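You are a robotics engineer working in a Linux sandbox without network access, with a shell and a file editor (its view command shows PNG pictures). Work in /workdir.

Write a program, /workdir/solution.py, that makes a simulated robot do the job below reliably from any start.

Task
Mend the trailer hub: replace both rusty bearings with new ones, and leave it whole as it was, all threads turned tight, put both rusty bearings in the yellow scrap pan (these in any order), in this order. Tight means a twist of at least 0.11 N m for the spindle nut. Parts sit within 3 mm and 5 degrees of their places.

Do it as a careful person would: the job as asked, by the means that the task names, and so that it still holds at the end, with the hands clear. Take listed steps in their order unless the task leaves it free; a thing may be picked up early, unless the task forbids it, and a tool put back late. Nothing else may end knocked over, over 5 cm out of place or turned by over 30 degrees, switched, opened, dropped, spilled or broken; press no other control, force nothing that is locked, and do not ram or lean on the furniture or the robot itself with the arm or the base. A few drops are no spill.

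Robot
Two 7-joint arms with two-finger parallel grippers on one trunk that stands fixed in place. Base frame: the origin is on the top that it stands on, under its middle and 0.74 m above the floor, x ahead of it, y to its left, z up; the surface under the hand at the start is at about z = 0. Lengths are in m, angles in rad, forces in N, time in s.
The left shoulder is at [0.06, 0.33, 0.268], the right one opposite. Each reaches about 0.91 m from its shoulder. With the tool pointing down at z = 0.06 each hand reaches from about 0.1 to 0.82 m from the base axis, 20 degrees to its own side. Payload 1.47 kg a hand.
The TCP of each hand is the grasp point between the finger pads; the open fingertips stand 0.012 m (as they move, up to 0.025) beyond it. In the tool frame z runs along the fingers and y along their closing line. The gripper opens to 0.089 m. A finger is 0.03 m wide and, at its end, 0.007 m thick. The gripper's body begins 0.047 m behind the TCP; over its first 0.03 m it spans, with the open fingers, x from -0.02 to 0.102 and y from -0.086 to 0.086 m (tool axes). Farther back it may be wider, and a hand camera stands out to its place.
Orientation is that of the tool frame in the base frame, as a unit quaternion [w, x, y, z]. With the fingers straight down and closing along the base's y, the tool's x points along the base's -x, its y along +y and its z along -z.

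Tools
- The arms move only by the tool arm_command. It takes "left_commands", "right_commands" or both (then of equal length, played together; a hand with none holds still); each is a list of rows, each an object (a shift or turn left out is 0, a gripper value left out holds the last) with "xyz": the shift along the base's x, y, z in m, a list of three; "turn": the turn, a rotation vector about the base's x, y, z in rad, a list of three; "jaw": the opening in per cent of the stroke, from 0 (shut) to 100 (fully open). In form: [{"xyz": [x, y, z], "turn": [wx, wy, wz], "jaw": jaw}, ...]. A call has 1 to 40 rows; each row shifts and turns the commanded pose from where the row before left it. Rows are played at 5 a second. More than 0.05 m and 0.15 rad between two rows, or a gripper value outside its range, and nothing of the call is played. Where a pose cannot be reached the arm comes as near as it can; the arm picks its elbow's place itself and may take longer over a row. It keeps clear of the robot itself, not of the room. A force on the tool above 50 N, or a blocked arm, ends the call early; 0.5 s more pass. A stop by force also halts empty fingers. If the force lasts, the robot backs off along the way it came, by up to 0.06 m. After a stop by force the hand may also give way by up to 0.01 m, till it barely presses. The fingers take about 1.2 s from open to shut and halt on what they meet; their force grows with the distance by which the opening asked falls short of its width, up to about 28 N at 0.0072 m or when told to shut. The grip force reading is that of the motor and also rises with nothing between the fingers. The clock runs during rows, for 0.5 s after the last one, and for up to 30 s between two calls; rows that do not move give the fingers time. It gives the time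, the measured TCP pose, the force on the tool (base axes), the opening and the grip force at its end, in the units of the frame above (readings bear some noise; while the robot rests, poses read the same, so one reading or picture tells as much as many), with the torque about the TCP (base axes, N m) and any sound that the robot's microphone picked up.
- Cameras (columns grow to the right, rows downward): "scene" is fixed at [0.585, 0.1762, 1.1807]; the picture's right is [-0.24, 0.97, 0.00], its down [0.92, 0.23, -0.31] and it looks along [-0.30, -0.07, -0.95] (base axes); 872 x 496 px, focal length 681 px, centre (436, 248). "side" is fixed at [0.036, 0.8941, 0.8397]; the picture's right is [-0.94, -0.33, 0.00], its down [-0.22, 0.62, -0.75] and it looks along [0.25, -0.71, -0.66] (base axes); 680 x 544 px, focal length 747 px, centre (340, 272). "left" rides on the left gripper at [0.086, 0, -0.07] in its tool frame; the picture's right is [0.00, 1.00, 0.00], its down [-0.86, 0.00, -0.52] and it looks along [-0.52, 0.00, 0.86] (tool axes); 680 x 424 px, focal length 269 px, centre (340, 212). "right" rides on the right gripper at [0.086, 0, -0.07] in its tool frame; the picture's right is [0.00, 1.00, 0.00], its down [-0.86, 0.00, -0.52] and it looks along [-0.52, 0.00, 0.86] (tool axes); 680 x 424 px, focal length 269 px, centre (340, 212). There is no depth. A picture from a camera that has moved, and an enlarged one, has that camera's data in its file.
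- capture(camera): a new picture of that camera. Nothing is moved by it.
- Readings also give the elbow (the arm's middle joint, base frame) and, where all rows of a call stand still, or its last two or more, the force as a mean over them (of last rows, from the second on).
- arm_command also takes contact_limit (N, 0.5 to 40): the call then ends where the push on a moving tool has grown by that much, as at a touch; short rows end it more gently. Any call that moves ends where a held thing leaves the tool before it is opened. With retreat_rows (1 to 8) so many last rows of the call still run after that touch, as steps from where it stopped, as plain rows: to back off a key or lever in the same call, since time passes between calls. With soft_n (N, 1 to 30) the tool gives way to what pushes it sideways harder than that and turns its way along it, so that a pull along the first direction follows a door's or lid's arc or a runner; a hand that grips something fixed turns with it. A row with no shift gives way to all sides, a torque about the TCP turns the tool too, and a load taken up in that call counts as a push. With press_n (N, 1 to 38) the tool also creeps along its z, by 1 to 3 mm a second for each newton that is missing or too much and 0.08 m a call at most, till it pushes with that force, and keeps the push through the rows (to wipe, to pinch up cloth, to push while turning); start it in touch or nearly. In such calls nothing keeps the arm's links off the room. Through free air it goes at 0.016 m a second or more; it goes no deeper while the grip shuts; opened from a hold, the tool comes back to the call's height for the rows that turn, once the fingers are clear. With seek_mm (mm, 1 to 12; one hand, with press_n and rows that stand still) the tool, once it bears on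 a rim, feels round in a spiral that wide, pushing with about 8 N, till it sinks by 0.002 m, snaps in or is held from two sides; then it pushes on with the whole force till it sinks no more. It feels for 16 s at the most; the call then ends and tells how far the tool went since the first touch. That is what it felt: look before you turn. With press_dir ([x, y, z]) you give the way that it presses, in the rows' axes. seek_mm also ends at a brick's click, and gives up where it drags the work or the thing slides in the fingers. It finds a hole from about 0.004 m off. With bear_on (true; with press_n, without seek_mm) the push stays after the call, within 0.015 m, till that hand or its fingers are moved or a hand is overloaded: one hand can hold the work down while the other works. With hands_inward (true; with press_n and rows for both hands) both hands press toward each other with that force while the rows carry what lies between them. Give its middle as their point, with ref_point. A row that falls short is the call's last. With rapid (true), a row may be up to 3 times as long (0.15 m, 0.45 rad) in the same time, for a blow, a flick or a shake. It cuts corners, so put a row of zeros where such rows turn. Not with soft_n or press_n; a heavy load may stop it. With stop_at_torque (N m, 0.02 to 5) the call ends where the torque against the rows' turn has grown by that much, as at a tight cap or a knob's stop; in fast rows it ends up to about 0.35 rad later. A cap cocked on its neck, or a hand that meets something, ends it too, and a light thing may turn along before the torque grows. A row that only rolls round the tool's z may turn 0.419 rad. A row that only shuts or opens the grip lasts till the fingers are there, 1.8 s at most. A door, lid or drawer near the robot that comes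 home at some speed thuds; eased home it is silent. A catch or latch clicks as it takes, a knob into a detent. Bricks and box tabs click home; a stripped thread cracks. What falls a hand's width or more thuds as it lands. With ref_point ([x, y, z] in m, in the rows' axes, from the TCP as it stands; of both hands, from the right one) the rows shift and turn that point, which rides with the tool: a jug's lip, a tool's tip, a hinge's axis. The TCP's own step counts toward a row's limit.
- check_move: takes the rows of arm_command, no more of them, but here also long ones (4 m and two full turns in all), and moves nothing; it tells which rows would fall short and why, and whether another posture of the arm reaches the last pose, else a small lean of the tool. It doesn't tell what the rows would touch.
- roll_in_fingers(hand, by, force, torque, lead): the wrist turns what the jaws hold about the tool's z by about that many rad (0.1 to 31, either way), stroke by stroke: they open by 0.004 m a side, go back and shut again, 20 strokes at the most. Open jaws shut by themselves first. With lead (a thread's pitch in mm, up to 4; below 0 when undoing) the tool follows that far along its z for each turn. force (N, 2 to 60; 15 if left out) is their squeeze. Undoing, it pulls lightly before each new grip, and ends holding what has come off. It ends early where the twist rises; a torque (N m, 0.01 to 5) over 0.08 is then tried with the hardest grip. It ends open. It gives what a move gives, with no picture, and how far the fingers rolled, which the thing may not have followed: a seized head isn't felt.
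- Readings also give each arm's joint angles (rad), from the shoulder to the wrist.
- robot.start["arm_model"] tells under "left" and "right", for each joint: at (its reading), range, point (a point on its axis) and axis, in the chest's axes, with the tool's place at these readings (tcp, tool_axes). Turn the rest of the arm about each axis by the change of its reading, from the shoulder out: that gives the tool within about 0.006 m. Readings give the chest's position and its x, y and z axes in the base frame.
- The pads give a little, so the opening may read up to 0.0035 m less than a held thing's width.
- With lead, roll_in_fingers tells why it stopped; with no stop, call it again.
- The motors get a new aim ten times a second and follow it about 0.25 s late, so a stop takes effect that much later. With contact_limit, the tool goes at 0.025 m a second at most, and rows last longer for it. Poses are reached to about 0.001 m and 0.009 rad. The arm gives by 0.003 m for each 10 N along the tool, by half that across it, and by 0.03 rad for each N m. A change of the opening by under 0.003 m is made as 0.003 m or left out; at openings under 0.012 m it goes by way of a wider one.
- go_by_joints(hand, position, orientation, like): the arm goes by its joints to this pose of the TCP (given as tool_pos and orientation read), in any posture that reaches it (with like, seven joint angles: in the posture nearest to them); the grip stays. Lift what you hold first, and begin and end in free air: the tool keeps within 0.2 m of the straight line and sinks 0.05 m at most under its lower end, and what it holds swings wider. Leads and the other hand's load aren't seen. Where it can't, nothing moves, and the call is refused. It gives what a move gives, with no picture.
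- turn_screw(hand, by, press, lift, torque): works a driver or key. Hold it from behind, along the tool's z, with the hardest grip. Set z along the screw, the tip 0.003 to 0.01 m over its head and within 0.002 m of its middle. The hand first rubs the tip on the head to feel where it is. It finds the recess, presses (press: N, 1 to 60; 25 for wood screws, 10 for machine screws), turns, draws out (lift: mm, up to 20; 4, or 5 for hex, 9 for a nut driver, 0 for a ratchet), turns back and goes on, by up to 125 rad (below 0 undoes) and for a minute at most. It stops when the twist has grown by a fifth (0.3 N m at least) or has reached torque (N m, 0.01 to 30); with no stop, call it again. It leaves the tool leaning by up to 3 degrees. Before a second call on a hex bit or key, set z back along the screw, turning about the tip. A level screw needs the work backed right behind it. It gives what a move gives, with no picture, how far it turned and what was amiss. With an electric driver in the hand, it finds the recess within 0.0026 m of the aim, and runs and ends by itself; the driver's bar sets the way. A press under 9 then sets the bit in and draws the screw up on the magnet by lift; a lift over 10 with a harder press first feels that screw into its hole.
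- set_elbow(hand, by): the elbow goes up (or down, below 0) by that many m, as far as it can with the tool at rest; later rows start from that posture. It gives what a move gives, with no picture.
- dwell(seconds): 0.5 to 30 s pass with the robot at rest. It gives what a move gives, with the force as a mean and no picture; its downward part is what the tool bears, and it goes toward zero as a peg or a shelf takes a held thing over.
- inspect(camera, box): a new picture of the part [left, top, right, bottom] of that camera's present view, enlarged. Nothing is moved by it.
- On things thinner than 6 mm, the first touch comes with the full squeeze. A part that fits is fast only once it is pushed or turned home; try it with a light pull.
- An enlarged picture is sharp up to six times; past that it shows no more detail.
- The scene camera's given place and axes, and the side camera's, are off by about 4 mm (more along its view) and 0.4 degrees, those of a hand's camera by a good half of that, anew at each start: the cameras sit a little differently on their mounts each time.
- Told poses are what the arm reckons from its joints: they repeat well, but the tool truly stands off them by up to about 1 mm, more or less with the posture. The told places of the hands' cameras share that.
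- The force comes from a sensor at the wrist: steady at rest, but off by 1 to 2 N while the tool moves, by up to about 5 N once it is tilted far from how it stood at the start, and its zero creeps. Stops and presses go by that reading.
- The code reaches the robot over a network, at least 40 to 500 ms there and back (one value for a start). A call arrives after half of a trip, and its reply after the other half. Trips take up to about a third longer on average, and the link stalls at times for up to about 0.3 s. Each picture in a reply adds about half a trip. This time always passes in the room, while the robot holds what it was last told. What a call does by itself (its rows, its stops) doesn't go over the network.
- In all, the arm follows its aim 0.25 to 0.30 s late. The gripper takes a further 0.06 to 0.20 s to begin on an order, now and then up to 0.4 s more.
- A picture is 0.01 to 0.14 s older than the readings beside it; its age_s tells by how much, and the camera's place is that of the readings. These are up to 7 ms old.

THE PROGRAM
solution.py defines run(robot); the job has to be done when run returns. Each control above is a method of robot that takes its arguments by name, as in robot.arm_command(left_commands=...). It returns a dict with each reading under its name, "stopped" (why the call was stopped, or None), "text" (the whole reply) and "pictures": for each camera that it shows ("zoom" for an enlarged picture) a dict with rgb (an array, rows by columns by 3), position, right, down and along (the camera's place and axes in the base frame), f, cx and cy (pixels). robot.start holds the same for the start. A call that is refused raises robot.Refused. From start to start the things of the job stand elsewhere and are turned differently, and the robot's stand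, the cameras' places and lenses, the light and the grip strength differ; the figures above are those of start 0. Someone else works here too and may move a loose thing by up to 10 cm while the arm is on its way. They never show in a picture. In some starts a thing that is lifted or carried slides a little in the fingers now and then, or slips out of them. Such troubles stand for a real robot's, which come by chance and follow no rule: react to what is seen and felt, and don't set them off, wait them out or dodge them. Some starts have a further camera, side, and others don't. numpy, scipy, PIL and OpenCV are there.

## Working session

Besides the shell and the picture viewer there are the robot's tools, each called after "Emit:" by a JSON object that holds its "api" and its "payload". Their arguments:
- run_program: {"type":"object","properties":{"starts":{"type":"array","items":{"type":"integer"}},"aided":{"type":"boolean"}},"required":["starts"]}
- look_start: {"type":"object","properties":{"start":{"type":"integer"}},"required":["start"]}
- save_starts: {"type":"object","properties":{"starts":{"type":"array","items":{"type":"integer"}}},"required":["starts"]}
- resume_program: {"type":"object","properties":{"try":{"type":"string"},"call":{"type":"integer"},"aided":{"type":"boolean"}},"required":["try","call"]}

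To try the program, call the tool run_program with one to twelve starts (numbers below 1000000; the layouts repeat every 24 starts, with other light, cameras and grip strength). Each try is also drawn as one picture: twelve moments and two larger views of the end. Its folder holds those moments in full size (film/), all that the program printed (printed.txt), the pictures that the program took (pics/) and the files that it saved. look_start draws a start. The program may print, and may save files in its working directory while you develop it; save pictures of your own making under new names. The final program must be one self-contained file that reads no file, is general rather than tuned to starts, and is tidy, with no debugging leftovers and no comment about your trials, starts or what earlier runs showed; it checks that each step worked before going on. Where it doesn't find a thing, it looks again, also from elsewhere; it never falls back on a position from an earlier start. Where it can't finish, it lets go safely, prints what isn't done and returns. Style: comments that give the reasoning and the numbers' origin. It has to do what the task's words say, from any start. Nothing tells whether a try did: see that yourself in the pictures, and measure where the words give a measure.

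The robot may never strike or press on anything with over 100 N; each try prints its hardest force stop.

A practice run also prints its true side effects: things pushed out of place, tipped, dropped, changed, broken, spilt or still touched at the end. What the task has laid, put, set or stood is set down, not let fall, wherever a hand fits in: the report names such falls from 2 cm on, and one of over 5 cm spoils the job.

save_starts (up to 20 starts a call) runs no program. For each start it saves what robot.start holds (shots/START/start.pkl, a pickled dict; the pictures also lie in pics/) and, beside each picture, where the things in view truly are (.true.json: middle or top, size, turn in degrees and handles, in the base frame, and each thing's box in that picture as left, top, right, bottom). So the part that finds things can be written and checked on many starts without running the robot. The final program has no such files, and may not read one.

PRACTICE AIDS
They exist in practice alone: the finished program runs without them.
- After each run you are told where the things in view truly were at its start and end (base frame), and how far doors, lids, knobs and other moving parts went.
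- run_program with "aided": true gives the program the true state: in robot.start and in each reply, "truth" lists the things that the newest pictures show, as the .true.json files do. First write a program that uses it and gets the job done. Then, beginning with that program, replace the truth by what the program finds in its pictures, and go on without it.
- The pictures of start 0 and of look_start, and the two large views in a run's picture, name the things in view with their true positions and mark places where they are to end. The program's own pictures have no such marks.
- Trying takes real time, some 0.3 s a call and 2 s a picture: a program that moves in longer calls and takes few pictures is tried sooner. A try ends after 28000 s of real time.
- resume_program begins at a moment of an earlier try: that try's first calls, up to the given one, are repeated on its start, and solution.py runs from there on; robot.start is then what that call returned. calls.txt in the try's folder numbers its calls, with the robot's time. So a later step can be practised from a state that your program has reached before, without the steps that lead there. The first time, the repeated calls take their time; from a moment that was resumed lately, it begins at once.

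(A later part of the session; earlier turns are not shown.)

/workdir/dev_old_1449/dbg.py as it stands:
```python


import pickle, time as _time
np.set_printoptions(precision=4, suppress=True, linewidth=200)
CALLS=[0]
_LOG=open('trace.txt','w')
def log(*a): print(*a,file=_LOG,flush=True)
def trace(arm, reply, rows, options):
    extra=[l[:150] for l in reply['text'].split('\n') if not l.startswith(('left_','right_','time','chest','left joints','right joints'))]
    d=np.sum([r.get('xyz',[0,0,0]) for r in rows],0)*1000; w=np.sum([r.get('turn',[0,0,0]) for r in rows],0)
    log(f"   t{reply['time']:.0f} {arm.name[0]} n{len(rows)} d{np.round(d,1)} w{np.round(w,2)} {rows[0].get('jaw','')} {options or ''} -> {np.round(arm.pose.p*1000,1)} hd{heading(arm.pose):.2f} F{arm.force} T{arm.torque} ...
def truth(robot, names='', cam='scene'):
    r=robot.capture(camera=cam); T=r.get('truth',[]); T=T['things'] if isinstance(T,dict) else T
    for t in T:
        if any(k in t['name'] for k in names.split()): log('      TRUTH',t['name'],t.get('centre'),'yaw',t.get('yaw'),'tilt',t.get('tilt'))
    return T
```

```bash
cd /workdir; cat dev/p5_search.py dev/p6_bench.py
```

```text
# ---------------------------------------------------------------- searching

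def find_fixture(views, shape, paint, painted, reach, yaws):
    """Find a thing that stands flat on the table by its colour, then by its outline; None if it does not show.

    painted: points of it, in its own frame, that have the colour. reach: how far their middle may be from a patch's.
    """
    painted = thinned(painted, 200)
    middle, step = painted.mean(axis=0), reach / 12
    shifts = square_grid(reach, step)
    best, best_score = None, 0.25
    for view in views:
        for patch in view.patches(paint, middle[2], np.prod(np.ptp(painted[:, :2], axis=0)) / 6):
            tries = []
            for yaw in yaws:
                pose = level_pose(patch - turn(yaw * UP) @ middle, yaw)
                scores = scan(view, shape, pose, shifts, 0.7 * step)
                tries.append((scores.max(), pose.moved(shifts[np.argmax(scores)])))
            for _, pose in sorted(tries, key=lambda t: -t[0])[:2]:
                pose = fit([view], shape, pose, [step, step, 0, 0, 0, yaws[1] - yaws[0]], windows=(step / MM, 3, 1.5))
                score = match([view], shape, pose, slack=1.5 * MM) * view.share_of(paint, pose.to_world(painted))
                if score > best_score and on_table(pose.p):
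                    best, best_score = pose, score
    return best


class Relief:
    """The height of whatever stands on the table, in cells of 2 mm."""

    CELL, CORNER, SIZE = 2 * MM, np.array([-0.3, -1.0]), np.array([650, 1000])

    def __init__(self, bodies, margin=0.0):
        self.heights = np.zeros(self.SIZE, np.float32)
        for shape, pose in bodies:
            points = pose.to_world(shape.surface)
            np.maximum.at(self.heights, self.cells(points), points[:, 2].astype(np.float32))
        size = 2 * int(round(margin / self.CELL)) + 1
        self.heights = cv2.dilate(self.heights, cv2.getStructuringElement(cv2.MORPH_ELLIPSE, (size, size)))

    def cells(self, points):
        return tuple(np.clip(((points[:, :2] - self.CORNER) / self.CELL).astype(int), 0, self.SIZE - 1).T)

    def under(self, points):
        return self.heights[self.cells(points)]

    def room(self, points):
        """How far the points are, in the level, from anything that stands."""
        return self.CELL * cv2.distanceTransform(np.uint8(self.heights == 0), cv2.DIST_L2, 5)[self.cells(points)]

    def gap(self, points):
        """How far the points could sink before the first of them touches."""
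        return float((points[:, 2] - self.under(points)).min())


def attitudes(part):
    """The ways in which a part may have come to lie: flat, on an edge or on its side, and upside down if that shows."""
    tilts = (0, 0.4, 0.8, 1.2, np.pi / 2) + (() if part.reversible else (2.2, np.pi))
    for tilt in tilts:
        headings = np.arange(0, 2 * np.pi, np.pi / 6) if 0 < tilt < np.pi else [0.0]
        spins = np.arange(0, part.period, np.pi / 12 if len(headings) == 1 else np.pi / 6) if part.period else [0.0]
        for heading_, spin in itertools.product(headings, spins):
            yield turn(heading_ * UP) @ turn([0, tilt, 0]) @ turn(spin * UP)


def sightings(view, part, middle, ground, others):
    """Where a picture of the table around a point may show a part, as (score, pose), the best first."""
    spots = middle * [1, 1, 0] + square_grid(0.18, 2.5 * MM)
    spots[:, 2] = ground.under(spots)
    spots = spots[view.shows(spots) & on_table(spots)]
    if not len(spots):
        return []
    # Most of the table is bare, so only the spots with most edges around them are tried.
    spots = spots[np.argsort(-view.cornered(spots + part.shape.top * UP, part.shape.radius, others))[:1500]]
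    tries = []
    for tile in np.unique(np.floor(spots[:, :2] / 0.12), axis=0):
        near = spots[np.all(np.floor(spots[:, :2] / 0.12) == tile, axis=1)]
        for R in attitudes(part):
            pose = Pose(near.mean(axis=0) - (part.shape.surface @ R[2]).min() * UP, R)
            scores = scan(view, part.shape, pose, near - near.mean(axis=0), 1.2 * MM)
            tries.append((scores.max(), pose.moved(near[np.argmax(scores)] - near.mean(axis=0))))
    found = []
    for _, pose in sorted(tries, key=lambda t: -t[0]):
        if len(found) < 8 and sum(np.linalg.norm(pose.p - other.p) < 0.02 for _, other in found) < 3:
            pose = fit([view], part.shape, pose, part.spread(3 * MM, 1 * MM, 0.2 if pose.tilt else 0.02),
                       windows=(2, 1.2, 0.7), axes=pose.R)
            found.append((match([view], part.shape, pose, slack=0.5 * MM), pose))
    return sorted(found, key=lambda t: -t[0])


def closest_match(views, part, point, others):
    """The pose within 20 mm of a point in which a part best matches some close views, as (score, pose)."""
    shifts = np.vstack([square_grid(0.02, 2.5 * MM) + z * UP for z in np.arange(-6, 7) * 2.5 * MM])
    tries = []
    for R in attitudes(part):
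        scores = sum(scan(view, part.shape, Pose(point, R), shifts, 1.5 * MM) for view in views)
        tries.append((scores.max(), Pose(point + shifts[np.argmax(scores)], R)))
    found = []
    for _, pose in sorted(tries, key=lambda t: -t[0])[:6]:
        for windows in ((3, 2, 1.2), (0.8, 0.4, 0.2)):
            pose = fit(views, part.shape, pose, part.spread(3 * MM, 3 * MM, 0.2), others, windows, pose.R)
        found.append((match(views, part.shape, pose, others, 0.4 * MM), pose))
    return max(found, key=lambda t: t[0])


def seating(view, part, stand, others):
    """How a part best matches on the spindle, by its height in its lead-in and its turn, as (score, pose)."""
    heights = np.arange(0, part.lead_in + 0.1 * MM, 0.5 * MM)[:, None] * UP
    tries = []
    for spin in np.linspace(-0.5, 0.5, 31) * part.period if part.period else [0.0]:
        pose = level_pose(stand.p + part.seat * UP, part.pose.yaw + spin)
        scores = scan(view, part.shape, pose.moved(heights[-1]), heights - heights[-1], 0.5 * MM, others)
        tries.append((scores.max(), pose.moved(heights[np.argmax(scores)])))
    return max(tries, key=lambda t: t[0])


# ---------------------------------------------------------------- what stands where

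class Part:
    """A piece of the hub.

    width: across its gripped faces. seat: the height of its middle on the spindle. lead_in: how far above
    its seat it first bears, when it is put on. All in mm.
    grip: how the fingers hold it on the spindle, as grip_pose takes it.
    period: the turn about its axis after which it looks the same, 0 if it is round.
    """

    def __init__(self, name, shape, width, seat, grip, lead_in=0, period=0.0, reversible=True):
        self.name, self.shape, self.grip, self.period, self.reversible = name, shape, grip, period, reversible
        self.width, self.seat, self.lead_in = width * MM, seat * MM, lead_in * MM
        self.opening = self.width + 15 * MM
        self.pose = None

    @property
    def body(self):
        return self.shape, self.pose

    def spread(self, across, up, tilt):
        """How far a pose may be off, along and about the part's own axes, as fit takes it."""
        return [across, across, up, tilt, tilt, 0.1 if self.period else 0]

    def right_way_up(self, pose):
        return pose @ Pose(R=turn([np.pi, 0, 0])) if self.reversible and pose.axis[2] < 0 else pose

    def grip_pose(self, pose, yaw, lean, along, back):
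        """The tool around the part, whose middle is along mm beside that of the pads and back mm behind their tips."""
        R = tool_axes(yaw, lean)
        return Pose(pose.p - R @ [along * MM, 0, tip_reach(self.width) - back * MM], R)

    def uprighting(self, hold):
        """The tool's lean that stands the held part up as far as the wrist allows, and the tilt that is left."""
        lean = np.arctan2(hold.axis[0], -hold.axis[2])
        lean = 0.2 + wrap(lean - 0.2, np.pi if self.reversible else 2 * np.pi)
        return np.clip(lean, -0.4, 0.8), abs(lean - np.clip(lean, -0.4, 0.8))

    def grip_yaws(self, pose):
        """The tool's yaws at which the pads lie against the part's sides."""
        if pose.tilt > 0.1:
            return np.arctan2(pose.axis[1], pose.axis[0]) + np.array([0, np.pi])
        return pose.yaw + np.arange(0, 2 * np.pi - 0.01, self.period or np.pi / 12)


def hub_parts(kind):
    """The hub's parts from the lowest up, with "rusty" or "new" bearings.

    The fingertips stop 1.5 mm or more above what the part sits on. The spindle stands too high over the inner
    bearing for the palm, so that one is held with the corners of the pads and the hand leant aside by 45 degrees.
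    """
    return [Part(f"{kind} inner bearing", BEARING, 41, 76, (0.78, -8, 3)),
            Part("spacer", SPACER, 32, 102, (0, 0, 3)),
            Part("hub body", HUB, 58.7, 100, (0, 0, 2), period=np.pi / 2, reversible=False),
            Part(f"{kind} outer bearing", BEARING, 41, 128, (0, 0, -1.5)),
            Part("washer", WASHER, 36, 140, (0, 0, 1.3)),
            Part("spindle nut", NUT, 30, 151, (0, 0, 5), lead_in=8, period=np.pi / 3),
            Part("dust cap", CAP, 58.7, 144, (0, 0, 10), lead_in=3, reversible=False)]


class Bench:
    """What the robot knows of the table."""

    def __init__(self):
        self.fixtures = {}    # the poses of PLATE, BOARD, PAN and LEAFLET; the spindle stands on the plate's middle
        self.stack = []       # the parts on the spindle, from the lowest up
        self.loose = []       # the parts that lie around; any other is in a hand, or has to be looked for
        self.blocked = []     # places where a hand has met something unknown

    @property
    def stand(self):
        return Pose(self.fixtures[PLATE].p * [1, 1, 0])

    def move_stand(self, point):
        for pose in [self.fixtures[PLATE]] + [part.pose for part in self.stack]:
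            pose.p[:2] = point[:2]

    def move_pan(self, pose):
        for part in filter(self.in_pan, self.loose):
            part.pose = pose @ self.fixtures[PAN].inverse() @ part.pose
        self.fixtures[PAN] = pose

    def assembly(self):
        return Group([(SPINDLE, Pose())] + [(part.shape, self.stand.inverse() @ part.pose) for part in self.stack])

    def bodies(self, *without):
        """All (shape, pose) bodies, but for the parts and fixtures named."""
        spindle = [(SPINDLE, self.stand)] if PLATE in self.fixtures and SPINDLE not in without else []
        return (spindle + [(shape, pose) for shape, pose in self.fixtures.items() if shape not in without]
                + [part.body for part in self.stack + self.loose if part not in without])

    def relief(self, margin, *without):
        """The relief with a margin around everything, and 15 mm more around the leaflet, seen from afar only."""
        relief = Relief(self.bodies(LEAFLET, *without), margin)
        if LEAFLET in self.fixtures:
            leaflet = Relief([(LEAFLET, self.fixtures[LEAFLET])], margin + 15 * MM)
            relief.heights = np.maximum(relief.heights, leaflet.heights)
        return relief

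    def ground(self):
        return Relief([(shape, pose) for shape, pose in self.fixtures.items() if shape is not LEAFLET])

    def forget(self, part):
        for parts in (self.stack, self.loose):
            if part in parts:
                parts.remove(part)

    def parking_places(self, part, reserved=()):
        """Places on the board where a part stands level with room for the fingers, as (cost, point).

        reserved: circles (point, radius) to keep free.
        """
        footing = part.shape.profile[part.shape.profile[:, 1] == part.shape.foot, 0].max() + 6 * MM
        local = square_grid(0.34, 0.02)
        on_mat = MAT.covers(local, -footing)
        level = on_mat | PLANK.covers(local, -footing - 8 * MM) & ~MAT.covers(local, footing)
        local[:, 2] = np.where(on_mat, MAT.high[2], PLANK.high[2])
        points = self.fixtures[BOARD].to_world(local[level])
        room = Relief(self.bodies(part, BOARD)).room(points)
        for point, radius in [*reserved, *[(point, 0.06) for point in self.blocked]]:
            room = np.minimum(room, np.linalg.norm((points - point)[:, :2], axis=1) - radius)
        # An open finger takes 20 mm beside the part; the rest is to spare.
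        return [(100 * max(0.03 - r, 0), p) for r, p in zip(room - part.shape.radius, points) if r > 0.012]

    def pan_places(self):
        """Two places side by side in the pan, as (cost, point), less any that is taken."""
        points = self.fixtures[PAN].to_world([(0, y, PAN_FLOOR.high[2]) for y in (-0.03, 0.03)])
        return [(0, p) for p in points if all(np.linalg.norm(p - part.pose.p) > 0.047 for part in self.loose)]

    def in_pan(self, part):
        return part in self.loose and PAN_FLOOR.covers(self.fixtures[PAN].to_local(part.pose.p))
```

```bash
cd /workdir; cat dev/p7_look.py dev/dbg.py
```

```text
# ---------------------------------------------------------------- moving about and looking

class Surveyor:
    """Moves the arms, one at a time, and keeps the bench up to date by looking."""

    def __init__(self, robot):
        self.robot, self.bench = robot, Bench()
        self.arms = [Arm(robot, "left"), Arm(robot, "right")]
        self.scene = View(robot.start["pictures"]["scene"], Mount(4 * MM, 0.007))
        self.fitter = None    # the arm that works on the hub

    def route(self, arm, goal):
        """Poses to a goal: straight up, in one hump over whatever is in the way, and straight down.

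        Any loose part may have been moved, so the hump clears the tallest of them everywhere.
        """
        relief, cloud, poses = self.bench.relief(15 * MM), arm.cloud(), arm.path(goal)
        tallest = max([0.04] + [part.pose.p[2] + part.shape.top for part in self.bench.loose])
        relief.heights = np.maximum(relief.heights, tallest)
        clearance = (20 if arm.held else 30) * MM
        least = [pose.p[2] + max(clearance - relief.gap(pose.to_world(cloud)), 0) for pose in poses]
        least = maximum_filter1d(least, 3)
        heights = np.minimum(np.maximum.accumulate(least), np.maximum.accumulate(least[::-1])[::-1])
        return [pose.raised(z - pose.p[2]) for pose, z in zip(poses, heights)] + [goal]

    def travel(self, arm, goal):
        """Follow the route, halting at its corners, which the lagging arm would cut, and feeling the way down."""
        poses = self.route(arm, goal)
        rows = rows_through([arm.pose, poses[0]], 15 * MM) + STILL + rows_through(poses[:-1], 25 * MM) + STILL
        if arm.play(rows) or poses[-2].p[2] > goal.p[2] + 1 * MM and arm.shift(goal.p - arm.pose.p, contact_limit=8):
            self.bench.blocked.append(arm.pose.p)
            raise Trouble(f"the {arm.name} hand met something on its way")

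    def park(self, *arms):
        """Take arms out to their sides, clear of the work and of the fixed camera's view, in their plain posture."""
        for arm in arms:
            goal = Pose([0.42, 0.6 * arm.side, 0.4], tool_axes(np.pi))
            if np.linalg.norm(arm.pose.p - goal.p) < 0.02 and not arm.contorted:
                continue
            if not arm.contorted and arm.can_follow(self.route(arm, goal)):
                self.travel(arm, goal)
            else:
                # By its joints the tool may sink by 0.05 m, so it starts that far above the leaflet's 0.27 m.
                with contextlib.suppress(Trouble):
                    arm.shift(max(0.38 - arm.pose.p[2], 0) * UP, 15 * MM)
                if arm.pose.p[2] < 0.34:
                    self.travel(arm, Pose([0.38, 0.3 * arm.side, 0.38], arm.pose.R))
                arm.go_by_joints(goal)

    def make_ready(self, arm):
        """Park the other arm, and straighten this one if it is empty."""
        self.park(*[other for other in self.arms if other is not arm])
        if arm.contorted and not arm.held:
            self.park(arm)

    def go(self, arm, goal):
        self.make_ready(arm)
        self.travel(arm, goal)

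    def nearest_arm(self, point):
        return min(self.arms, key=lambda arm: np.linalg.norm(point[:2] - arm.foot))

    def choose(self, arms, options, fits=lambda tool: True):
        """The (arm, tool) that costs least, among options (cost, tool) that fit and are in reach; None if none is."""
        ranked = []
        for arm in arms:
            # Changing arms takes a while, so one that is parked has to be clearly the better one.
            parked = abs(arm.pose.p[1]) > 0.55 and arm.pose.p[2] > 0.35
            costed = sorted(((cost + arm.strain(tool) + 0.5 * parked, tool) for cost, tool in options),
                            key=lambda option: option[0])
            fitting = list(itertools.islice((option for option in costed if fits(option[1])), 30))
            # Neighbours in the ranking are much alike, so after the best few only every fourth is tried.
            ranked += [(fitting[0][0], arm, fitting[:3] + fitting[5::4])] if fitting else []
        for _, arm, fitting in sorted(ranked, key=lambda entry: entry[0]):
            self.make_ready(arm)
            for cost, tool in fitting:
                if arm.can_follow(self.route(arm, tool)):
                    log("  CHOSE", arm.name, tool.p, "yaw", round(heading(tool), 2), "tilt", round(np.pi - tool.tilt, 2), "cost", round(cost, 2))  #DBG
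                    return arm, tool
        return None

    def look_at(self, point, size, arms, distance=0.08, besides=None):
        """Bring a hand's camera to a point and take a picture, as (arm, view); besides is a view to differ from."""
        relief, cloud, bodies = self.bench.relief(15 * MM), hand_points(Arm.STROKE), self.bench.bodies()
        options = []
        for yaw, lean in itertools.product(np.arange(12) * np.pi / 6, (0, 0.4, -0.3)):
            tool = Pose(point - distance * tool_axes(yaw, lean)[:, 2], tool_axes(yaw, lean))
            lift = max(30 * MM - relief.gap(tool.to_world(cloud)), 0)
            eye = tool.raised(lift).to_world(Arm.EYE)
            hidden = not unhidden(point[None] + 12 * MM * UP, eye, bodies)[0]
            if besides is None or unit(eye - point) @ unit(besides.camera().p - point) < np.cos(0.65):
                options.append((20 * lift + 3 * hidden, tool.raised(lift)))
        choice = self.choose(arms, options)
        if choice is None:
            raise Trouble("no hand gets a view of a place")
        self.go(*choice)
        return choice[0], choice[0].look(point, size)

    def overviews(self):
        """Sets of wide pictures of the table, each set from other places."""
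        for x, y, z in ((0.40, 0.22, 0.42), (0.34, 0.08, 0.45), (0.46, 0.36, 0.45)):
            views = []
            for arm in self.arms:
                self.go(arm, Pose([x, y * arm.side, z], tool_axes(np.pi, 0.25)))
                views.append(arm.look())
            yield views
            self.park(*self.arms)
            yield [View(self.robot.capture(camera="scene")["pictures"]["scene"], self.scene.mount)]

    def find_fixtures(self, *wanted):
        """Find fixtures anywhere on the table, to some 7 mm. Only the leaflet may be missing."""
        capped = Group([(PLATE, Pose()), (SPINDLE, Pose()), (HUB, Pose(0.1 * UP)), (CAP, Pose(0.144 * UP))])
        signs = {PLATE: (capped, RED, ring_edge(0.02, 0.169)[:, :3], 0.03, np.arange(0, np.pi, 0.17)),
                 PAN: (PAN, YELLOW, PAN_FLOOR.surface, 0.03, np.arange(0, np.pi, 0.17)),
                 BOARD: (BOARD, DARK, MAT.surface, 0.06, np.arange(0, np.pi, 0.035)),
                 LEAFLET: (LEAFLET, PALE, LEAFLET.surface, 0.12, np.arange(-1, 1, 0.07))}
        missing = list(wanted)
        for views in self.overviews():
            for fixture in list(missing):
                pose = find_fixture(views, *signs[fixture])
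                if pose is not None:
                    log("FIXTURE", [k for k, v in globals().items() if v is fixture][0], pose.p, round(pose.yaw, 3))  #DBG
                    if fixture is PAN and PAN in self.bench.fixtures:
                        self.bench.move_pan(pose)
                    self.bench.fixtures[fixture] = pose
                    missing.remove(fixture)
            if not missing:
                return
        if missing != [LEAFLET]:
            raise Trouble("the stand, the board or the pan is not to be seen")

    def calibrate(self, arm, shape, pose, point, size):
        """Find how a hand's camera truly sits, and with it a shape's pose, by looking at the shape from three sides."""
        views = []
        for yaw in arm.unwound(point) + np.array([-1.5, 0, 1.5]):
            tool = Pose(point + 0.08 * UP, tool_axes(yaw))
            self.go(arm, tool.raised(max(30 * MM - self.bench.relief(15 * MM).gap(tool.to_world(arm.cloud())), 0)))
            views.append(arm.look(point, size))
        pose = best_shift(views, shape, pose, 20 * MM, slack=2.5 * MM)
        before = arm.mount.error, arm.mount.covariance
        pose = fit(views, shape, pose, [5 * MM, 5 * MM, 0.3 * MM, 0.002, 0.002, 0.1],
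                   windows=(4, 2.5, 1.5, 0.8, 0.4, 0.2), calibrate=True)
        log("CALIBRATED", arm.name, pose.p * 1000, round(pose.yaw, 3), arm.mount.error * 1000, match(views, shape, pose, slack=0.5 * MM))  #DBG
        if match(views, shape, pose, slack=0.5 * MM) < 0.2:
            arm.mount.error, arm.mount.covariance = before
            raise Trouble(f"the {arm.name} camera does not show what the wide pictures showed")
        return pose

    def survey(self, parts):
        """Find the stand, the board, the pan and the leaflet, and calibrate both hands' cameras."""
        bench = self.bench
        self.park(*self.arms)
        self.find_fixtures(PLATE, BOARD, PAN, LEAFLET)
        if bench.fixtures[BOARD].to_local(bench.stand.p)[1] < 0:
            bench.fixtures[BOARD] = bench.fixtures[BOARD].moved(by=np.pi * UP)
        for part in parts:
            part.pose = level_pose(bench.stand.p + part.seat * UP, bench.fixtures[PLATE].yaw)
        bench.stack = list(parts)
        self.fitter = self.nearest_arm(bench.stand.p)
        for arm in sorted(self.arms, key=lambda arm: arm is self.fitter):
            if arm is self.fitter:
                pose = self.calibrate(arm, bench.assembly(), bench.stand, bench.stand.p + 0.135 * UP, 0.11)
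                bench.move_stand(pose.p)
            else:
                board = bench.fixtures[BOARD]
                pose = self.calibrate(arm, BOARD, board, board.to_world([0, MAT.low[1], MAT.high[2]]), np.inf)
                bench.fixtures[BOARD] = level_pose(pose.p * [1, 1, 0], pose.yaw)

    def locate_stand(self):
        """Look at the stand from above, with the hand turned as it will be for the work there."""
        bench, arm = self.bench, self.fitter
        top = max([SPINDLE.top] + [part.pose.p[2] + part.shape.top for part in bench.stack])
        self.go(arm, Pose(bench.stand.p + (top + 0.045) * UP, tool_axes(arm.unwound(bench.stand.p))))
        view = arm.look(bench.stand.p + 0.125 * UP, 0.1)
        self.measure_stand(view)
        return view

    def measure_stand(self, view):
        """Measure where the spindle is, as the stand slides under some 5 N, and how the parts sit on it."""
        bench = self.bench
        bench.move_stand(best_shift([view], bench.assembly(), bench.stand, 10 * MM).p)
        for _ in range(2):
            pose = fit([view], bench.assembly(), bench.stand, [2 * MM, 2 * MM, 0.3 * MM, 0.003, 0.003, 0])
            bench.move_stand(pose.to_world(0.14 * UP))
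            for part in bench.stack:
                if part.period or part.lead_in:
                    score, pose = seating(view, part, bench.stand, bench.bodies(part))
                    part.pose = pose if score > 0.2 else part.pose
        log("STAND", bench.stand.p[:2] * 1000, round(match([view], bench.assembly(), bench.stand), 2), [(p.name, round(p.pose.p[2] * 1000, 1), round(p.pose.yaw, 2), round(match([view], *p.body, bench.bodies(p), 0.5 * MM), 2)) for p in bench.stack[-1:]])  #DBG
        if match([view], bench.assembly(), bench.stand) < 0.15:
            raise Trouble("the spindle does not look as it should")

    def sees_pan(self, arm):
        """Look whether the pan is within 15 mm of where it was, and if so measure its pose."""
        pan = self.bench.fixtures[PAN]
        view = self.look_at(pan.p, 0.22, [arm], distance=0.14)[1]
        others = [(arm.held.shape, arm.load)] if arm.held else []
        pose = best_shift([view], PAN, pan, 15 * MM, others, 1.5 * MM)
        pose = fit([view], PAN, pose, [3 * MM, 3 * MM, 0, 0, 0, 0.1], others, windows=(3, 1.5, 0.8))
        log("PAN", pose.p * 1000, round(pose.yaw, 3), match([view], PAN, pose, others, 1 * MM))  #DBG
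        if match([view], PAN, pose, others, 1 * MM) < 0.3:
            return False
        self.bench.move_pan(pose)
        return True

    def scene_view(self, point, size):
        self.park(*self.arms)
        reply = self.robot.inspect(camera="scene", box=self.scene.box_around(point, size))
        return View(reply["pictures"]["zoom"], self.scene.mount)

    def review(self):
        """Check by the fixed camera, which is off by up to 15 mm, that no loose part has been moved."""
        bench, moved = self.bench, []
        for part in bench.loose:
            view = self.scene_view(part.pose.p, 0.2)
            pose = best_shift([view], part.shape, part.pose, 20 * MM, slack=1 * MM)
            log("REVIEW", part.name, (pose.p - part.pose.p) * 1000, round(match([view], part.shape, pose, slack=0.8 * MM), 2))  #DBG
            if match([view], part.shape, pose, slack=0.8 * MM) < 0.3:
                moved.append(part)
        for part in moved:
            bench.forget(part)
            self.search(part)
        bench.blocked.clear()

    def confirm(self, arm, part):
        """Look from where the hand is whether a loose part lies where it should, and correct its pose."""
        view, others = arm.look(part.pose.p, 2 * part.shape.radius + 0.03), self.bench.bodies(part)
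        pose = best_shift([view], part.shape, part.pose, 10 * MM, others)
        pose = fit([view], part.shape, pose, [2 * MM, 2 * MM, 0.3 * MM, 0, 0, 0.1 if part.period else 0], others)
        score = match([view], part.shape, pose, others, 0.5 * MM)
        log("CONFIRM", part.name, pose.p * 1000, (pose.p - part.pose.p) * 1000, round(score, 2))  #DBG
        if score < 0.3:
            self.bench.forget(part)
            raise Trouble(f"the {part.name} is not where it was")
        part.pose = pose

    def examine(self, part, point):
        """Look at a place from two sides, and tell whether a part lies there; if so it is known from then on."""
        bench, size = self.bench, 2 * part.shape.radius + 0.06
        arm, first = self.look_at(point, size, self.arms)
        views = [first, self.look_at(point, size, [arm], besides=first)[1]]
        score, pose = closest_match(views, part, point, bench.bodies())
        pose = part.right_way_up(pose)
        rust = np.mean([view.share_of(RED, pose.to_world(ring_edge(17 * MM, 9 * MM)[:, :3])) for view in views])
        log("EXAMINED", part.name, point * 1000, pose.p * 1000, "tilt", round(pose.tilt, 3), "score", round(score, 2), "rust", round(rust, 2))  #DBG
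        if score < 0.35 or any(np.linalg.norm(pose.p - other.pose.p) < 0.02 for other in bench.loose):
            return False
        if part.shape is BEARING and (rust > 0.3) != part.name.startswith("rusty"):
            return False
        # The lowest step on the table, the mat's edge, tilts a part by 0.05 rad; less than that is the fit's noise.
        part.pose = level_pose(pose.p, pose.yaw) if pose.tilt < 0.04 else pose
        bench.loose.append(part)
        return True

    def search(self, part):
        """Look for a part all over the table, from where it was last: by the fixed camera, then by the hands'."""
        bench = self.bench
        last = (part.pose or bench.fixtures[BOARD]).p * [1, 1, 0]
        tiles = [tile for tile in last + square_grid(1.2, 0.24) if box_distance(tile[:2], *TABLE) < 0.1]
        tiles.sort(key=lambda tile: np.linalg.norm(tile - last))
        tried = []
        for by_hand, tile in itertools.product((False, True), tiles):
            tile = np.r_[np.clip(tile[:2], TABLE[0] + 0.12, TABLE[1] - 0.12), 0.02]
            try:
                if by_hand:
                    view = self.look_at(tile, 0.32, self.arms, distance=0.25)[1]
                else:
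                    view = self.scene_view(tile, 0.32)
                for score, pose in sightings(view, part, tile, bench.ground(), bench.bodies(BOARD, PLATE, PAN)):
                    if score > 0.25: log("  SIGHTING", part.name, by_hand, pose.p * 1000, round(pose.tilt, 2), round(score, 2))  #DBG
                    known = tried + [other.pose.p for other in bench.loose]
                    if score > (0.25 if by_hand else 0.45) and all(np.linalg.norm(pose.p - p) > 0.02 for p in known):
                        tried.append(pose.p)
                        if self.examine(part, pose.p):
                            return
            except Trouble:
                continue    # a tile out of the hands' reach
        raise Stuck(f"the {part.name} is not to be found")


import time as _time
np.set_printoptions(precision=3, suppress=True, linewidth=200)
_LOG=open('trace.txt','w'); _SEEN={}
def log(*a): print(*a,file=_LOG,flush=True)
TRIES=3; _T0=_time.time()
def trace(arm, reply, rows, options):
    if reply['time']>2200: raise Stuck('time')
    extra=[l[:150] for l in reply['text'].split('\n') if not l.startswith(('left_','right_','time','chest','left joints','right joints'))]
    d=np.sum([r.get('xyz',[0,0,0]) for r in rows],0)*1000; w=np.sum([r.get('turn',[0,0,0]) for r in rows],0)
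    log(f"    t{reply['time']:.0f}/{_time.time()-_T0:.0f} {arm.name[0]} n{len(rows)} d{np.round(d,1)} w{w[2]:.2f} {round(rows[0]['jaw']*.89,1) if 'jaw' in rows[0] else ''} {list(options.values()) or ''} -> {np.round(arm.pose.p*1000,1)} hd{heading(arm.pose):.2f} F{arm.force} T{arm.torque[2]} w{arm.width*1000:.1f} j{np.round(arm.joints,1)}", extra or '')
def spy(robot, cam, names=''):
    if 'truth' not in robot.start: return
    r=robot.capture(camera=cam); T=r.get('truth',[]); T=T['things'] if isinstance(T,dict) else T
    for t in T:
        k=(t['name'],tuple(t.get('centre',t.get('top'))),t.get('yaw'),t.get('tilt'))
        if k not in _SEEN and (not names or any(n in t['name'] for n in names.split())):
            _SEEN[k]=1; log('      TRUTH',*k)
```

```bash
cd /workdir; cat dev/p8_job.py
```

```text
# ---------------------------------------------------------------- handling parts

class Handler(Surveyor):
    """Picks parts up and puts them down."""

    def grips(self, part, pose, styles):
        return [part.grip_pose(pose, yaw, *style) for yaw in part.grip_yaws(pose) for style in styles]

    def any_grips(self, part):
        """Options for gripping a loose part: best a deep grip from which it can be stood upright on the table."""
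        options = []
        corners = np.array([(x, 0, tip_reach(part.width)) for x in (-15 * MM, 15 * MM)])
        outline = thinned(part.shape.surface, 600)
        for lean, along, back in itertools.product((0, -0.4, 0.4, 0.78), (0, -6, 6, -11, 11), (12, 9, 6, 3, 1.3)):
            for tool in self.grips(part, part.pose, [(lean, along, back)]):
                hold = tool.inverse() @ part.pose
                final_lean, tilt = part.uprighting(hold)
                up = tool_axes(0, final_lean)[2]
                drop = max((hold.to_world(outline) @ up).min() - (corners @ up).min() + 1 * MM, 0)
                options.append((3 * tilt + 0.08 * (12 - back) + 0.04 * abs(along) + 300 * drop, tool))
        return options

    def room_test(self, part):
        """A test of whether the hand has room around a part, shut on it and open, with 4 mm beside and 1 mm under it."""
        bench = self.bench
        own = [SPINDLE, *bench.stack] if part in bench.stack else []   # the grips on the spindle fit by design
        shut, wide = hand_points(part.width), hand_points(part.opening)
        around, with_part = bench.relief(4 * MM, part, *own), bench.relief(4 * MM, *own)
        return lambda tool: min(around.gap(tool.to_world(shut)), with_part.gap(tool.to_world(wide))) > 1 * MM

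    def hovering(self, tool, part):
        """A pose raised until the fingertips are 8 mm above a part."""
        top = part.pose.to_world(part.shape.surface)[:, 2].max()
        return tool.raised(top + 8 * MM - tool.to_world(hand_points(part.opening))[:, 2].min())

    def take(self, part, arms, options):
        """Grip a part in the best of the ways given, and tell by which arm; None if there is no room or reach."""
        choice = self.choose(arms, options, self.room_test(part))
        if choice is None:
            return None
        arm, tool = choice
        hold = tool.inverse() @ part.pose
        self.go(arm, self.hovering(tool, part).raised(15 * MM))
        arm.set_jaws(part.opening)
        if part in self.bench.loose:
            self.confirm(arm, part)
            tool = part.pose @ hold.inverse()
        self.come_to(arm, self.hovering(tool, part))
        if arm.shift(tool.p - arm.pose.p, 3 * MM, contact_limit=6):
            raise Trouble(f"the fingers met something beside the {part.name}")
        self.shut_on(arm, part)
        if part in self.bench.loose:
            self.bench.loose.remove(part)
        return arm

    def come_to(self, arm, goal):
        """The last few centimetres to a pose, guarded."""
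        if arm.play(rows_through([arm.pose, goal], 5 * MM) + STILL, contact_limit=8):
            raise Trouble(f"the {arm.name} hand met something")
        arm.settle(goal)

    def shut_on(self, arm, part):
        """Shut the fingers, and let the hand follow if the part is not quite between them."""
        arm.zero = arm.rest()
        arm.set_jaws(0)
        arm.rest()
        # The pads give by up to 3.5 mm, and the nut is 4.6 mm wider over its corners.
        if not -4.5 * MM < arm.width - part.width < 5 * MM:
            arm.set_jaws(part.opening)
            raise Trouble(f"the fingers did not shut on the {part.name}")
        arm.ease(arm.zero, (1, 1, 0))
        arm.held, arm.hold = part, arm.pose.inverse() @ part.pose
        arm.hold.p[1] = 0

    def let_go(self, arm):
        part, arm.held = arm.held, None
        arm.set_jaws(part.opening)
        rise = self.hovering(arm.pose, part).p[2] + 15 * MM - arm.pose.p[2]
        if arm.shift(rise * UP, 5 * MM, contact_limit=8):
            raise Trouble(f"the fingers catch on the {part.name}")

    def set_down(self, arm, places, wanted=lambda pose: True):
        """Stand the held part on the best of some places (cost, point) by touch, and see that it stays there."""
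        part = arm.held
        lean = part.uprighting(arm.hold)[0]
        lowest = (arm.cloud() @ tool_axes(0, lean)[2]).min()
        options = []
        for (cost, point), yaw in itertools.product(places, heading(arm.pose) + np.arange(12) * np.pi / 6):
            R = tool_axes(yaw, lean)
            tool = Pose(np.r_[(point - R @ arm.hold.p)[:2], point[2] - lowest], R)
            options.append((cost + np.linalg.norm(tool.p - arm.pose.p) + 0.1 * abs(wrap(yaw - heading(arm.pose))), tool))

        def standing(tool):
            load = tool @ arm.hold
            return level_pose(np.r_[load.p[:2], tool.p[2] + lowest - part.shape.foot], part.right_way_up(load).yaw)

        has_room = self.room_test(part)
        choice = self.choose([arm], options, lambda tool: has_room(tool.raised(1.1 * MM)) and wanted(standing(tool)))
        if choice is None:
            raise Trouble(f"there is no room to put the {part.name} down")
        tool = choice[1]
        self.go(arm, tool.raised(15 * MM))
        zero = arm.rest()
        if not arm.sink(tool.p[2] - 10 * MM, zero) or arm.pose.p[2] > tool.p[2] + 12 * MM:
            self.bench.blocked.append(arm.pose.p)
            raise Trouble(f"the {part.name} does not come to stand where it should")
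        arm.ease(zero + 1.5 * UP)
        part.pose = standing(Pose(np.r_[arm.pose.p[:2], tool.p[2]], arm.pose.R))
        self.bench.loose.append(part)
        self.let_go(arm)
        self.confirm(arm, part)

    def parking_places(self, part, taker):
        """Places on the board as (cost, point), best where the taker reaches them easily.

        The hub body needs much room, so its place is kept free while it is still on the spindle.
        """
        reserved = [(point, HUB.radius) for hub in self.bench.stack if hub.shape is HUB and hub is not part
                    for _, point in self.parking_places(hub, self.fitter)[:1]]
        places = [(cost + taker.strain(Pose(point, tool_axes(taker.unwound(point))))
                   + np.linalg.norm(point - self.bench.stand.p), point)
                  for cost, point in self.bench.parking_places(part, reserved)]
        return sorted(places, key=lambda place: place[0])

    def lay_aside(self, arm, taker, style):
        """Park the held part on the board, where another arm, or the same, can later take it in a given style."""
        part = arm.held
        has_room = self.room_test(part)
        self.set_down(arm, self.parking_places(part, taker), lambda pose: any(
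            taker.strain(tool) < 2 and has_room(tool) for tool in self.grips(part, pose, [style])))

    def fetch(self, part, arm, style):
        """Get a loose part into a hand in a given style; one that lies askew or out of reach is first parked anew."""
        for _ in range(4):
            if part not in self.bench.loose:
                self.search(part)
            if part.pose.tilt < 0.01 and self.take(part, [arm], [(0, t) for t in self.grips(part, part.pose, [style])]):
                return
            helper = self.take(part, self.arms, self.any_grips(part))
            if helper is None:
                raise Trouble(f"no hand gets at the {part.name}")
            self.lay_aside(helper, arm, style)
        raise Trouble(f"the {part.name} does not come to lie flat")

    def check_hold(self, arm):
        """Measure how the part sits in the fingers: it can slide along the pads, but stays midway between them."""
        part, pose = arm.held, arm.load
        view = arm.look(pose.p, 2.4 * part.shape.radius + 0.012)
        slides, aside = np.arange(-10, 11) * MM, np.arange(-2, 3) * MM
        shifts = np.array(list(itertools.product(slides, aside, slides))) @ arm.pose.R.T
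        pose = pose.moved(shifts[np.argmax(scan(view, part.shape, pose, shifts, 0.6 * MM))])
        pose = fit([view], part.shape, pose, part.spread(2 * MM, 2 * MM, 0), windows=(1.2, 0.8, 0.4, 0.2), axes=pose.R)
        score = match([view], part.shape, pose)
        log("HOLD", part.name, ((arm.pose.inverse() @ pose).p - arm.hold.p) * 1000, round(score, 2), "tilt", round(turn_of(fit([view], part.shape, pose, part.spread(2 * MM, 2 * MM, 0.1), windows=(.8, .4, .2), axes=pose.R).R @ pose.R.T) @ arm.pose.R[:, 1], 3), "at", pose.p * 1000)  #DBG
        spy(self.robot, arm.name)  #DBG
        if score < 0.25:
            raise Trouble(f"the {part.name} has turned in the fingers")
        arm.hold = arm.pose.inverse() @ pose


# ---------------------------------------------------------------- the job

PITCH = 2 * MM / (2 * np.pi)    # the nut's travel per radian


class Mechanic(Handler):
    """Strips the hub, builds it up with the new bearings, and scraps the old ones."""

    def __init__(self, robot):
        super().__init__(robot)
        self.old_stack = hub_parts("rusty")
        self.new_stack = [new if new.shape is BEARING else old for old, new in zip(self.old_stack, hub_parts("new"))]
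        self.rusty = [part for part in self.old_stack if part.shape is BEARING]

    def steps(self):
        """The job in its order, as (what is to be done, how)."""
        yield "finding the hub, the board and the pan", lambda: self.survey(self.old_stack)
        for part in self.new_stack:
            if part.shape is BEARING:
                yield f"finding the {part.name}", functools.partial(self.search, part)
        for part in reversed(self.old_stack):
            yield f"taking the {part.name} off", functools.partial(self.strip, part)
        for part in self.new_stack:
            yield f"fitting the {part.name}", functools.partial(self.mount, part)
        for part in self.rusty:
            yield f"putting the {part.name} in the pan", functools.partial(self.scrap, part)
        yield "drawing the hands back", lambda: self.park(*self.arms)

    def next_taker(self, part):
        """Which arm will take a parked part next, and in which style."""
        if part in self.rusty:
            return self.nearest_arm(self.bench.fixtures[PAN].p), (0, 0, 6)
        return self.fitter, part.grip

    def take_on_spindle(self, part):
        if not self.take(part, [self.fitter], [(0, tool) for tool in self.grips(part, part.pose, [part.grip])]):
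            raise Trouble(f"the hand does not get at the {part.name}")

    def strip(self, part):
        bench, arm = self.bench, self.fitter
        if part not in bench.stack:
            if part not in bench.loose:
                self.search(part)
            return
        self.locate_stand()
        self.take_on_spindle(part)
        if part.shape is CAP:
            self.pull_cap(arm)
        if part.shape is NUT:
            self.unscrew(arm)
        self.lift_off(arm)
        if part.shape is CAP:
            # The told poses err by up to 1 mm as the wrist rolls, and so does the calibration. What the fingers
            # hold is truly midway between them, which sets the camera right along their closing line.
            self.check_hold(arm)
            arm.mount.error[0] -= arm.hold.p[1]
            arm.hold.p[1] = 0
        self.lay_aside(arm, *self.next_taker(part))

    def lift_off(self, arm):
        """Draw the held part straight up off the spindle, giving way sideways where it rubs."""
        part = arm.held
        for _ in range(5):
            # The limit leaves room for the heaviest part's weight, the hub body's 4 N.
            if not arm.shift((SPINDLE.top + 8 * MM - part.shape.foot - arm.load.p[2]) * UP, 4 * MM, contact_limit=10):
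                self.bench.stack.remove(part)
                return
            arm.rest()
            arm.ease(arm.zero, (1, 1, 0))
        raise Trouble(f"the {part.name} sticks on the spindle")

    def pull_cap(self, arm):
        """Pull in short steps, so that the force grows by some 4 N at a time, until the cap gives."""
        start = arm.pose.p[2]
        for _ in range(16):
            pull = (arm.zero - arm.probe(-1.5 * MM))[2]
            log("PULL", round(pull, 1), round((arm.pose.p[2] - start) * 1000, 1))  #DBG
            if pull < 3 and arm.pose.p[2] - start > 4 * MM:
                return
            if pull > 44:
                break
        raise Trouble("the dust cap does not come off")

    def regrip_nut(self, arm, nut, winding, firmly):
        """Take the nut's flats anew with the last joint near an angle, firmly or with 1.5 mm of play like a spanner.

        A firm grip that is 1 mm off the axis drags the stand as it turns, so the free run is made with play.
        """
        def line_up():
            tool = min(self.grips(nut, nut.pose, [nut.grip]), key=lambda tool: abs(arm.winding(tool) - winding))
            arm.play(roll_rows(arm.winding(tool) - arm.winding(arm.pose), 0.35) + STILL)
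            arm.settle(tool)

        arm.held = None
        arm.set_jaws(nut.opening)
        line_up()
        if firmly:
            self.measure_stand(arm.look(nut.pose.p, 0.07))
            line_up()
            self.shut_on(arm, nut)
        else:
            arm.set_jaws(nut.width + 1.5 * MM)

    def turn_nut(self, arm, nut, angle, step, limit):
        """Turn the nut, above 0 to undo it, following its thread; tell whether a torque over the limit stopped it."""
        before = arm.winding(arm.pose)
        stopped = arm.play(roll_rows(angle, step, PITCH * angle) + STILL * 3, stop_at_torque=limit)
        turned = arm.winding(arm.pose) - before
        if arm.held:
            arm.ease(arm.zero, (1, 1, 0))
        else:
            turned -= np.clip(turned, -0.17, 0.17)   # the play lets the nut lag by some 10 degrees
        height = np.clip(nut.pose.p[2] + PITCH * turned, nut.seat, nut.seat + nut.lead_in)
        nut.pose = level_pose(np.r_[nut.pose.p[:2], height], nut.pose.yaw + turned)
        log("TURNED", round(turned, 2), round(height * 1000, 1), stopped, arm.force - arm.zero, arm.torque[2])  #DBG
        return stopped

    def on_thread(self, arm):
        """Try the firmly held nut with a light pull: 3 mm make some 6 N on its thread, and else lift it."""
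        pull = (arm.zero - arm.probe(-3 * MM))[2]
        log("ON THREAD?", pull)  #DBG
        if pull > 2.5:
            arm.ease(arm.zero)
        return pull > 2.5

    def unscrew(self, arm):
        nut = arm.held
        if nut.pose.p[2] < nut.seat + 2 * MM and self.turn_nut(arm, nut, np.pi / 3, 0.1, 1.0):
            raise Trouble("the spindle nut does not break loose")
        # The thread is four turns long, which makes nine strokes.
        for _ in range(16):
            if nut.pose.p[2] > nut.seat + nut.lead_in - 0.3 * MM:
                if not arm.held:
                    self.regrip_nut(arm, nut, 0.0, firmly=True)
                if not self.on_thread(arm):
                    return
            self.regrip_nut(arm, nut, -np.pi / 2, firmly=False)
            self.turn_nut(arm, nut, np.pi, 0.25, 0.3)
        raise Trouble("the spindle nut does not come off its thread")

    def start_thread(self, arm, nut):
        """Turn the nut by a third of a turn, gripped firmly and lightly pressed, until it holds against a pull."""
        for _ in range(5):
            for _ in range(2):
                self.turn_nut(arm, nut, -np.pi / 3, 0.1, 0.12)
            arm.ease(arm.zero)
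            if self.on_thread(arm):
                return
            arm.sink(arm.pose.p[2] - 8 * MM, arm.zero)
            self.regrip_nut(arm, nut, np.pi / 3, firmly=True)
            arm.probe(1.5 * MM)
        raise Trouble("the spindle nut does not take its thread")

    def screw_on(self, arm):
        """Run the nut down with play, and turn it home slowly with a firm grip."""
        nut, firmly = arm.held, False
        if nut.pose.p[2] > nut.seat + nut.lead_in - 2 * MM:
            self.start_thread(arm, nut)
        for _ in range(30):
            self.regrip_nut(arm, nut, np.pi / 6 if firmly else np.pi / 2, firmly)
            if not firmly:
                firmly = self.turn_nut(arm, nut, -np.pi, 0.15, 0.08) or nut.pose.p[2] < nut.seat + 0.1 * MM
            elif self.turn_nut(arm, nut, -np.pi / 3, 0.025, 0.12) and self.tighten(arm, nut):
                return
            else:
                firmly = nut.pose.p[2] < nut.seat + 1.2 * MM
        raise Trouble("the spindle nut does not come tight")

    def tighten(self, arm, nut):
        """Creep up to a twist of 0.2 N m, read at rest: safely over the 0.11 asked, and about what the nut had."""
        for _ in range(12):
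            arm.play(roll_rows(-0.015, 0.02) + STILL * 3)
            log("TIGHTEN", arm.torque[2], arm.force - arm.zero, round(heading(arm.pose), 3))  #DBG
            if arm.torque[2] > 0.2:
                return True
        return False

    def press_cap(self, arm):
        cap = arm.held
        for _ in range(24):
            push = (arm.probe(1 * MM) - arm.zero)
            log("PRESS", push, round((arm.load.p[2] - cap.seat) * 1000, 1))  #DBG
            if push[2] > 40 or push[2] > 15 and arm.load.p[2] < cap.seat + 0.5 * MM:
                break
        cap.pose = level_pose(np.r_[cap.pose.p[:2], cap.seat], cap.pose.yaw)
        arm.ease(arm.zero)

    def put_on(self, arm):
        """Carry the held part over the spindle and line it up, the hub body turned as it was."""
        bench, part = self.bench, arm.held
        above = bench.stand.p + (SPINDLE.top + (7 if part.shape is CAP else 0) * MM - part.shape.foot) * UP
        turns = np.arange(0, 2 * np.pi - 0.01, np.pi / 2 if part.shape is HUB else np.pi / 12)
        yaws = (bench.fixtures[PLATE].yaw if part.shape is HUB else arm.load.yaw) + turns
        options = [(float(part.shape is HUB and by > 0), level_pose(above + 15 * MM * UP, yaw) @ arm.hold.inverse())
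                   for by, yaw in zip(turns, yaws)]
        relief, cloud = bench.relief(4 * MM, SPINDLE, *bench.stack), arm.cloud()
        sinking = above[2] + 15 * MM - part.seat
        choice = self.choose([arm], options, lambda tool: relief.gap(tool.to_world(cloud)) > sinking)
        if choice is None:
            raise Trouble("the hand does not get over the spindle")
        self.go(*choice)
        self.check_hold(arm)
        if part.grip[0]:
            # A leaning wrist stands a little differently off its told pose, so the spindle is measured anew.
            view, held = arm.look(bench.stand.p + 0.135 * UP, 0.085), [(part.shape, arm.load)]
            pose = fit([view], bench.assembly(), bench.stand, [1 * MM, 1 * MM, 0.3 * MM, 0.003, 0.003, 0], held)
            above[:2] = pose.to_world(0.14 * UP)[:2]
        self.come_to(arm, level_pose(above + 4 * MM * UP, arm.load.yaw) @ arm.hold.inverse())

    def insert(self, arm):
        """Let the held part down the spindle until it bears, which it has to do at its seat or its lead-in."""
        bench, part = self.bench, arm.held
        height, arm.zero = part.seat + part.lead_in, arm.rest()
        bears = arm.sink(arm.pose.p[2] - arm.load.p[2] + height - 4 * MM, arm.zero)
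        log("SANK", part.name, bears, round((arm.load.p[2] - part.seat) * 1000, 1))  #DBG
        if not bears or arm.load.p[2] > height + 1.5 * MM:
            raise Trouble(f"the {part.name} does not go down to its seat")
        part.pose = level_pose(bench.stand.p + height * UP, arm.load.yaw)
        bench.stack.append(part)

    def mount(self, part):
        bench, arm = self.bench, self.fitter
        self.locate_stand()
        if part not in bench.stack:
            self.fetch(part, arm, part.grip)
            self.put_on(arm)
            self.insert(arm)
        elif part.lead_in:
            self.take_on_spindle(part)
        if part.shape is NUT:
            self.screw_on(arm)
        if part.shape is CAP:
            self.press_cap(arm)
        if arm.held:
            arm.ease(arm.zero + 1.5 * UP)
            self.let_go(arm)
        view = self.locate_stand()
        if match([view], *part.body, bench.bodies(part), 0.5 * MM) < 0.25 or part.pose.p[2] > part.seat + 1.6 * MM:
            raise Trouble(f"the {part.name} does not show on its seat")

    def scrap(self, part):
        bench = self.bench
        arm, style = self.next_taker(part)
        if not self.sees_pan(arm):
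            self.find_fixtures(PAN)
            if not self.sees_pan(arm):
                raise Trouble("the pan is not where it seemed to be")
        if bench.in_pan(part):
            self.confirm(self.look_at(part.pose.p, 0.1, [arm])[0], part)
            return
        self.fetch(part, arm, style)
        if not self.sees_pan(arm):
            raise Trouble("the pan has been moved")
        self.set_down(arm, bench.pan_places())

    def recover(self, trouble):
        """Bring both hands to rest, open and empty, with whatever they held put down."""
        bench = self.bench
        for arm in self.arms:
            part = arm.held
            if part is None:
                continue
            if isinstance(trouble, Slipped):
                part.pose, arm.held = arm.load, None
                bench.forget(part)
                arm.set_jaws(part.opening)
                spy(self.robot, "scene")  #DBG
                if np.linalg.norm((part.pose.p - bench.stand.p)[:2]) < 0.03:
                    self.look_on_spindle(part)
            elif part in bench.stack:
                self.let_go(arm)
            else:
                self.lay_aside(arm, *self.next_taker(part))
        if not isinstance(trouble, Slipped):
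            self.review()

    def look_on_spindle(self, part):
        """See whether a part that slipped over the spindle has dropped onto it."""
        bench = self.bench
        view = self.locate_stand()
        score, pose = seating(view, part, bench.stand, bench.bodies())
        log("ON SPINDLE?", part.name, score)  #DBG
        if score > 0.35:
            part.pose = pose
            bench.stack.append(part)

    def attempt(self, step):
        """Run a step, each of which starts from whatever state it finds, until it works; the last trouble is raised."""
        trouble = None
        for _ in range(TRIES):
            try:
                if trouble:
                    self.recover(trouble)
                return step()
            except (Trouble, self.robot.Refused) as caught:
                trouble = caught
                print(f"Trouble: {trouble}.")
                log("TROUBLE", trouble)  #DBG
                spy(self.robot, "scene")  #DBG
        raise Stuck(trouble)


def run(robot):
    mechanic = Mechanic(robot)
    steps = list(mechanic.steps())
    for index, (name, step) in enumerate(steps):
        try:
            log("STEP", name)  #DBG
            mechanic.attempt(step)
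            spy(robot, "scene")  #DBG
        except Stuck as reason:
            print(f"Giving up: {reason}.")
            print("Not done:", "; ".join(name for name, _ in steps[index:]))
            return
    print("The hub is mended and both rusty bearings are in the pan.")
```

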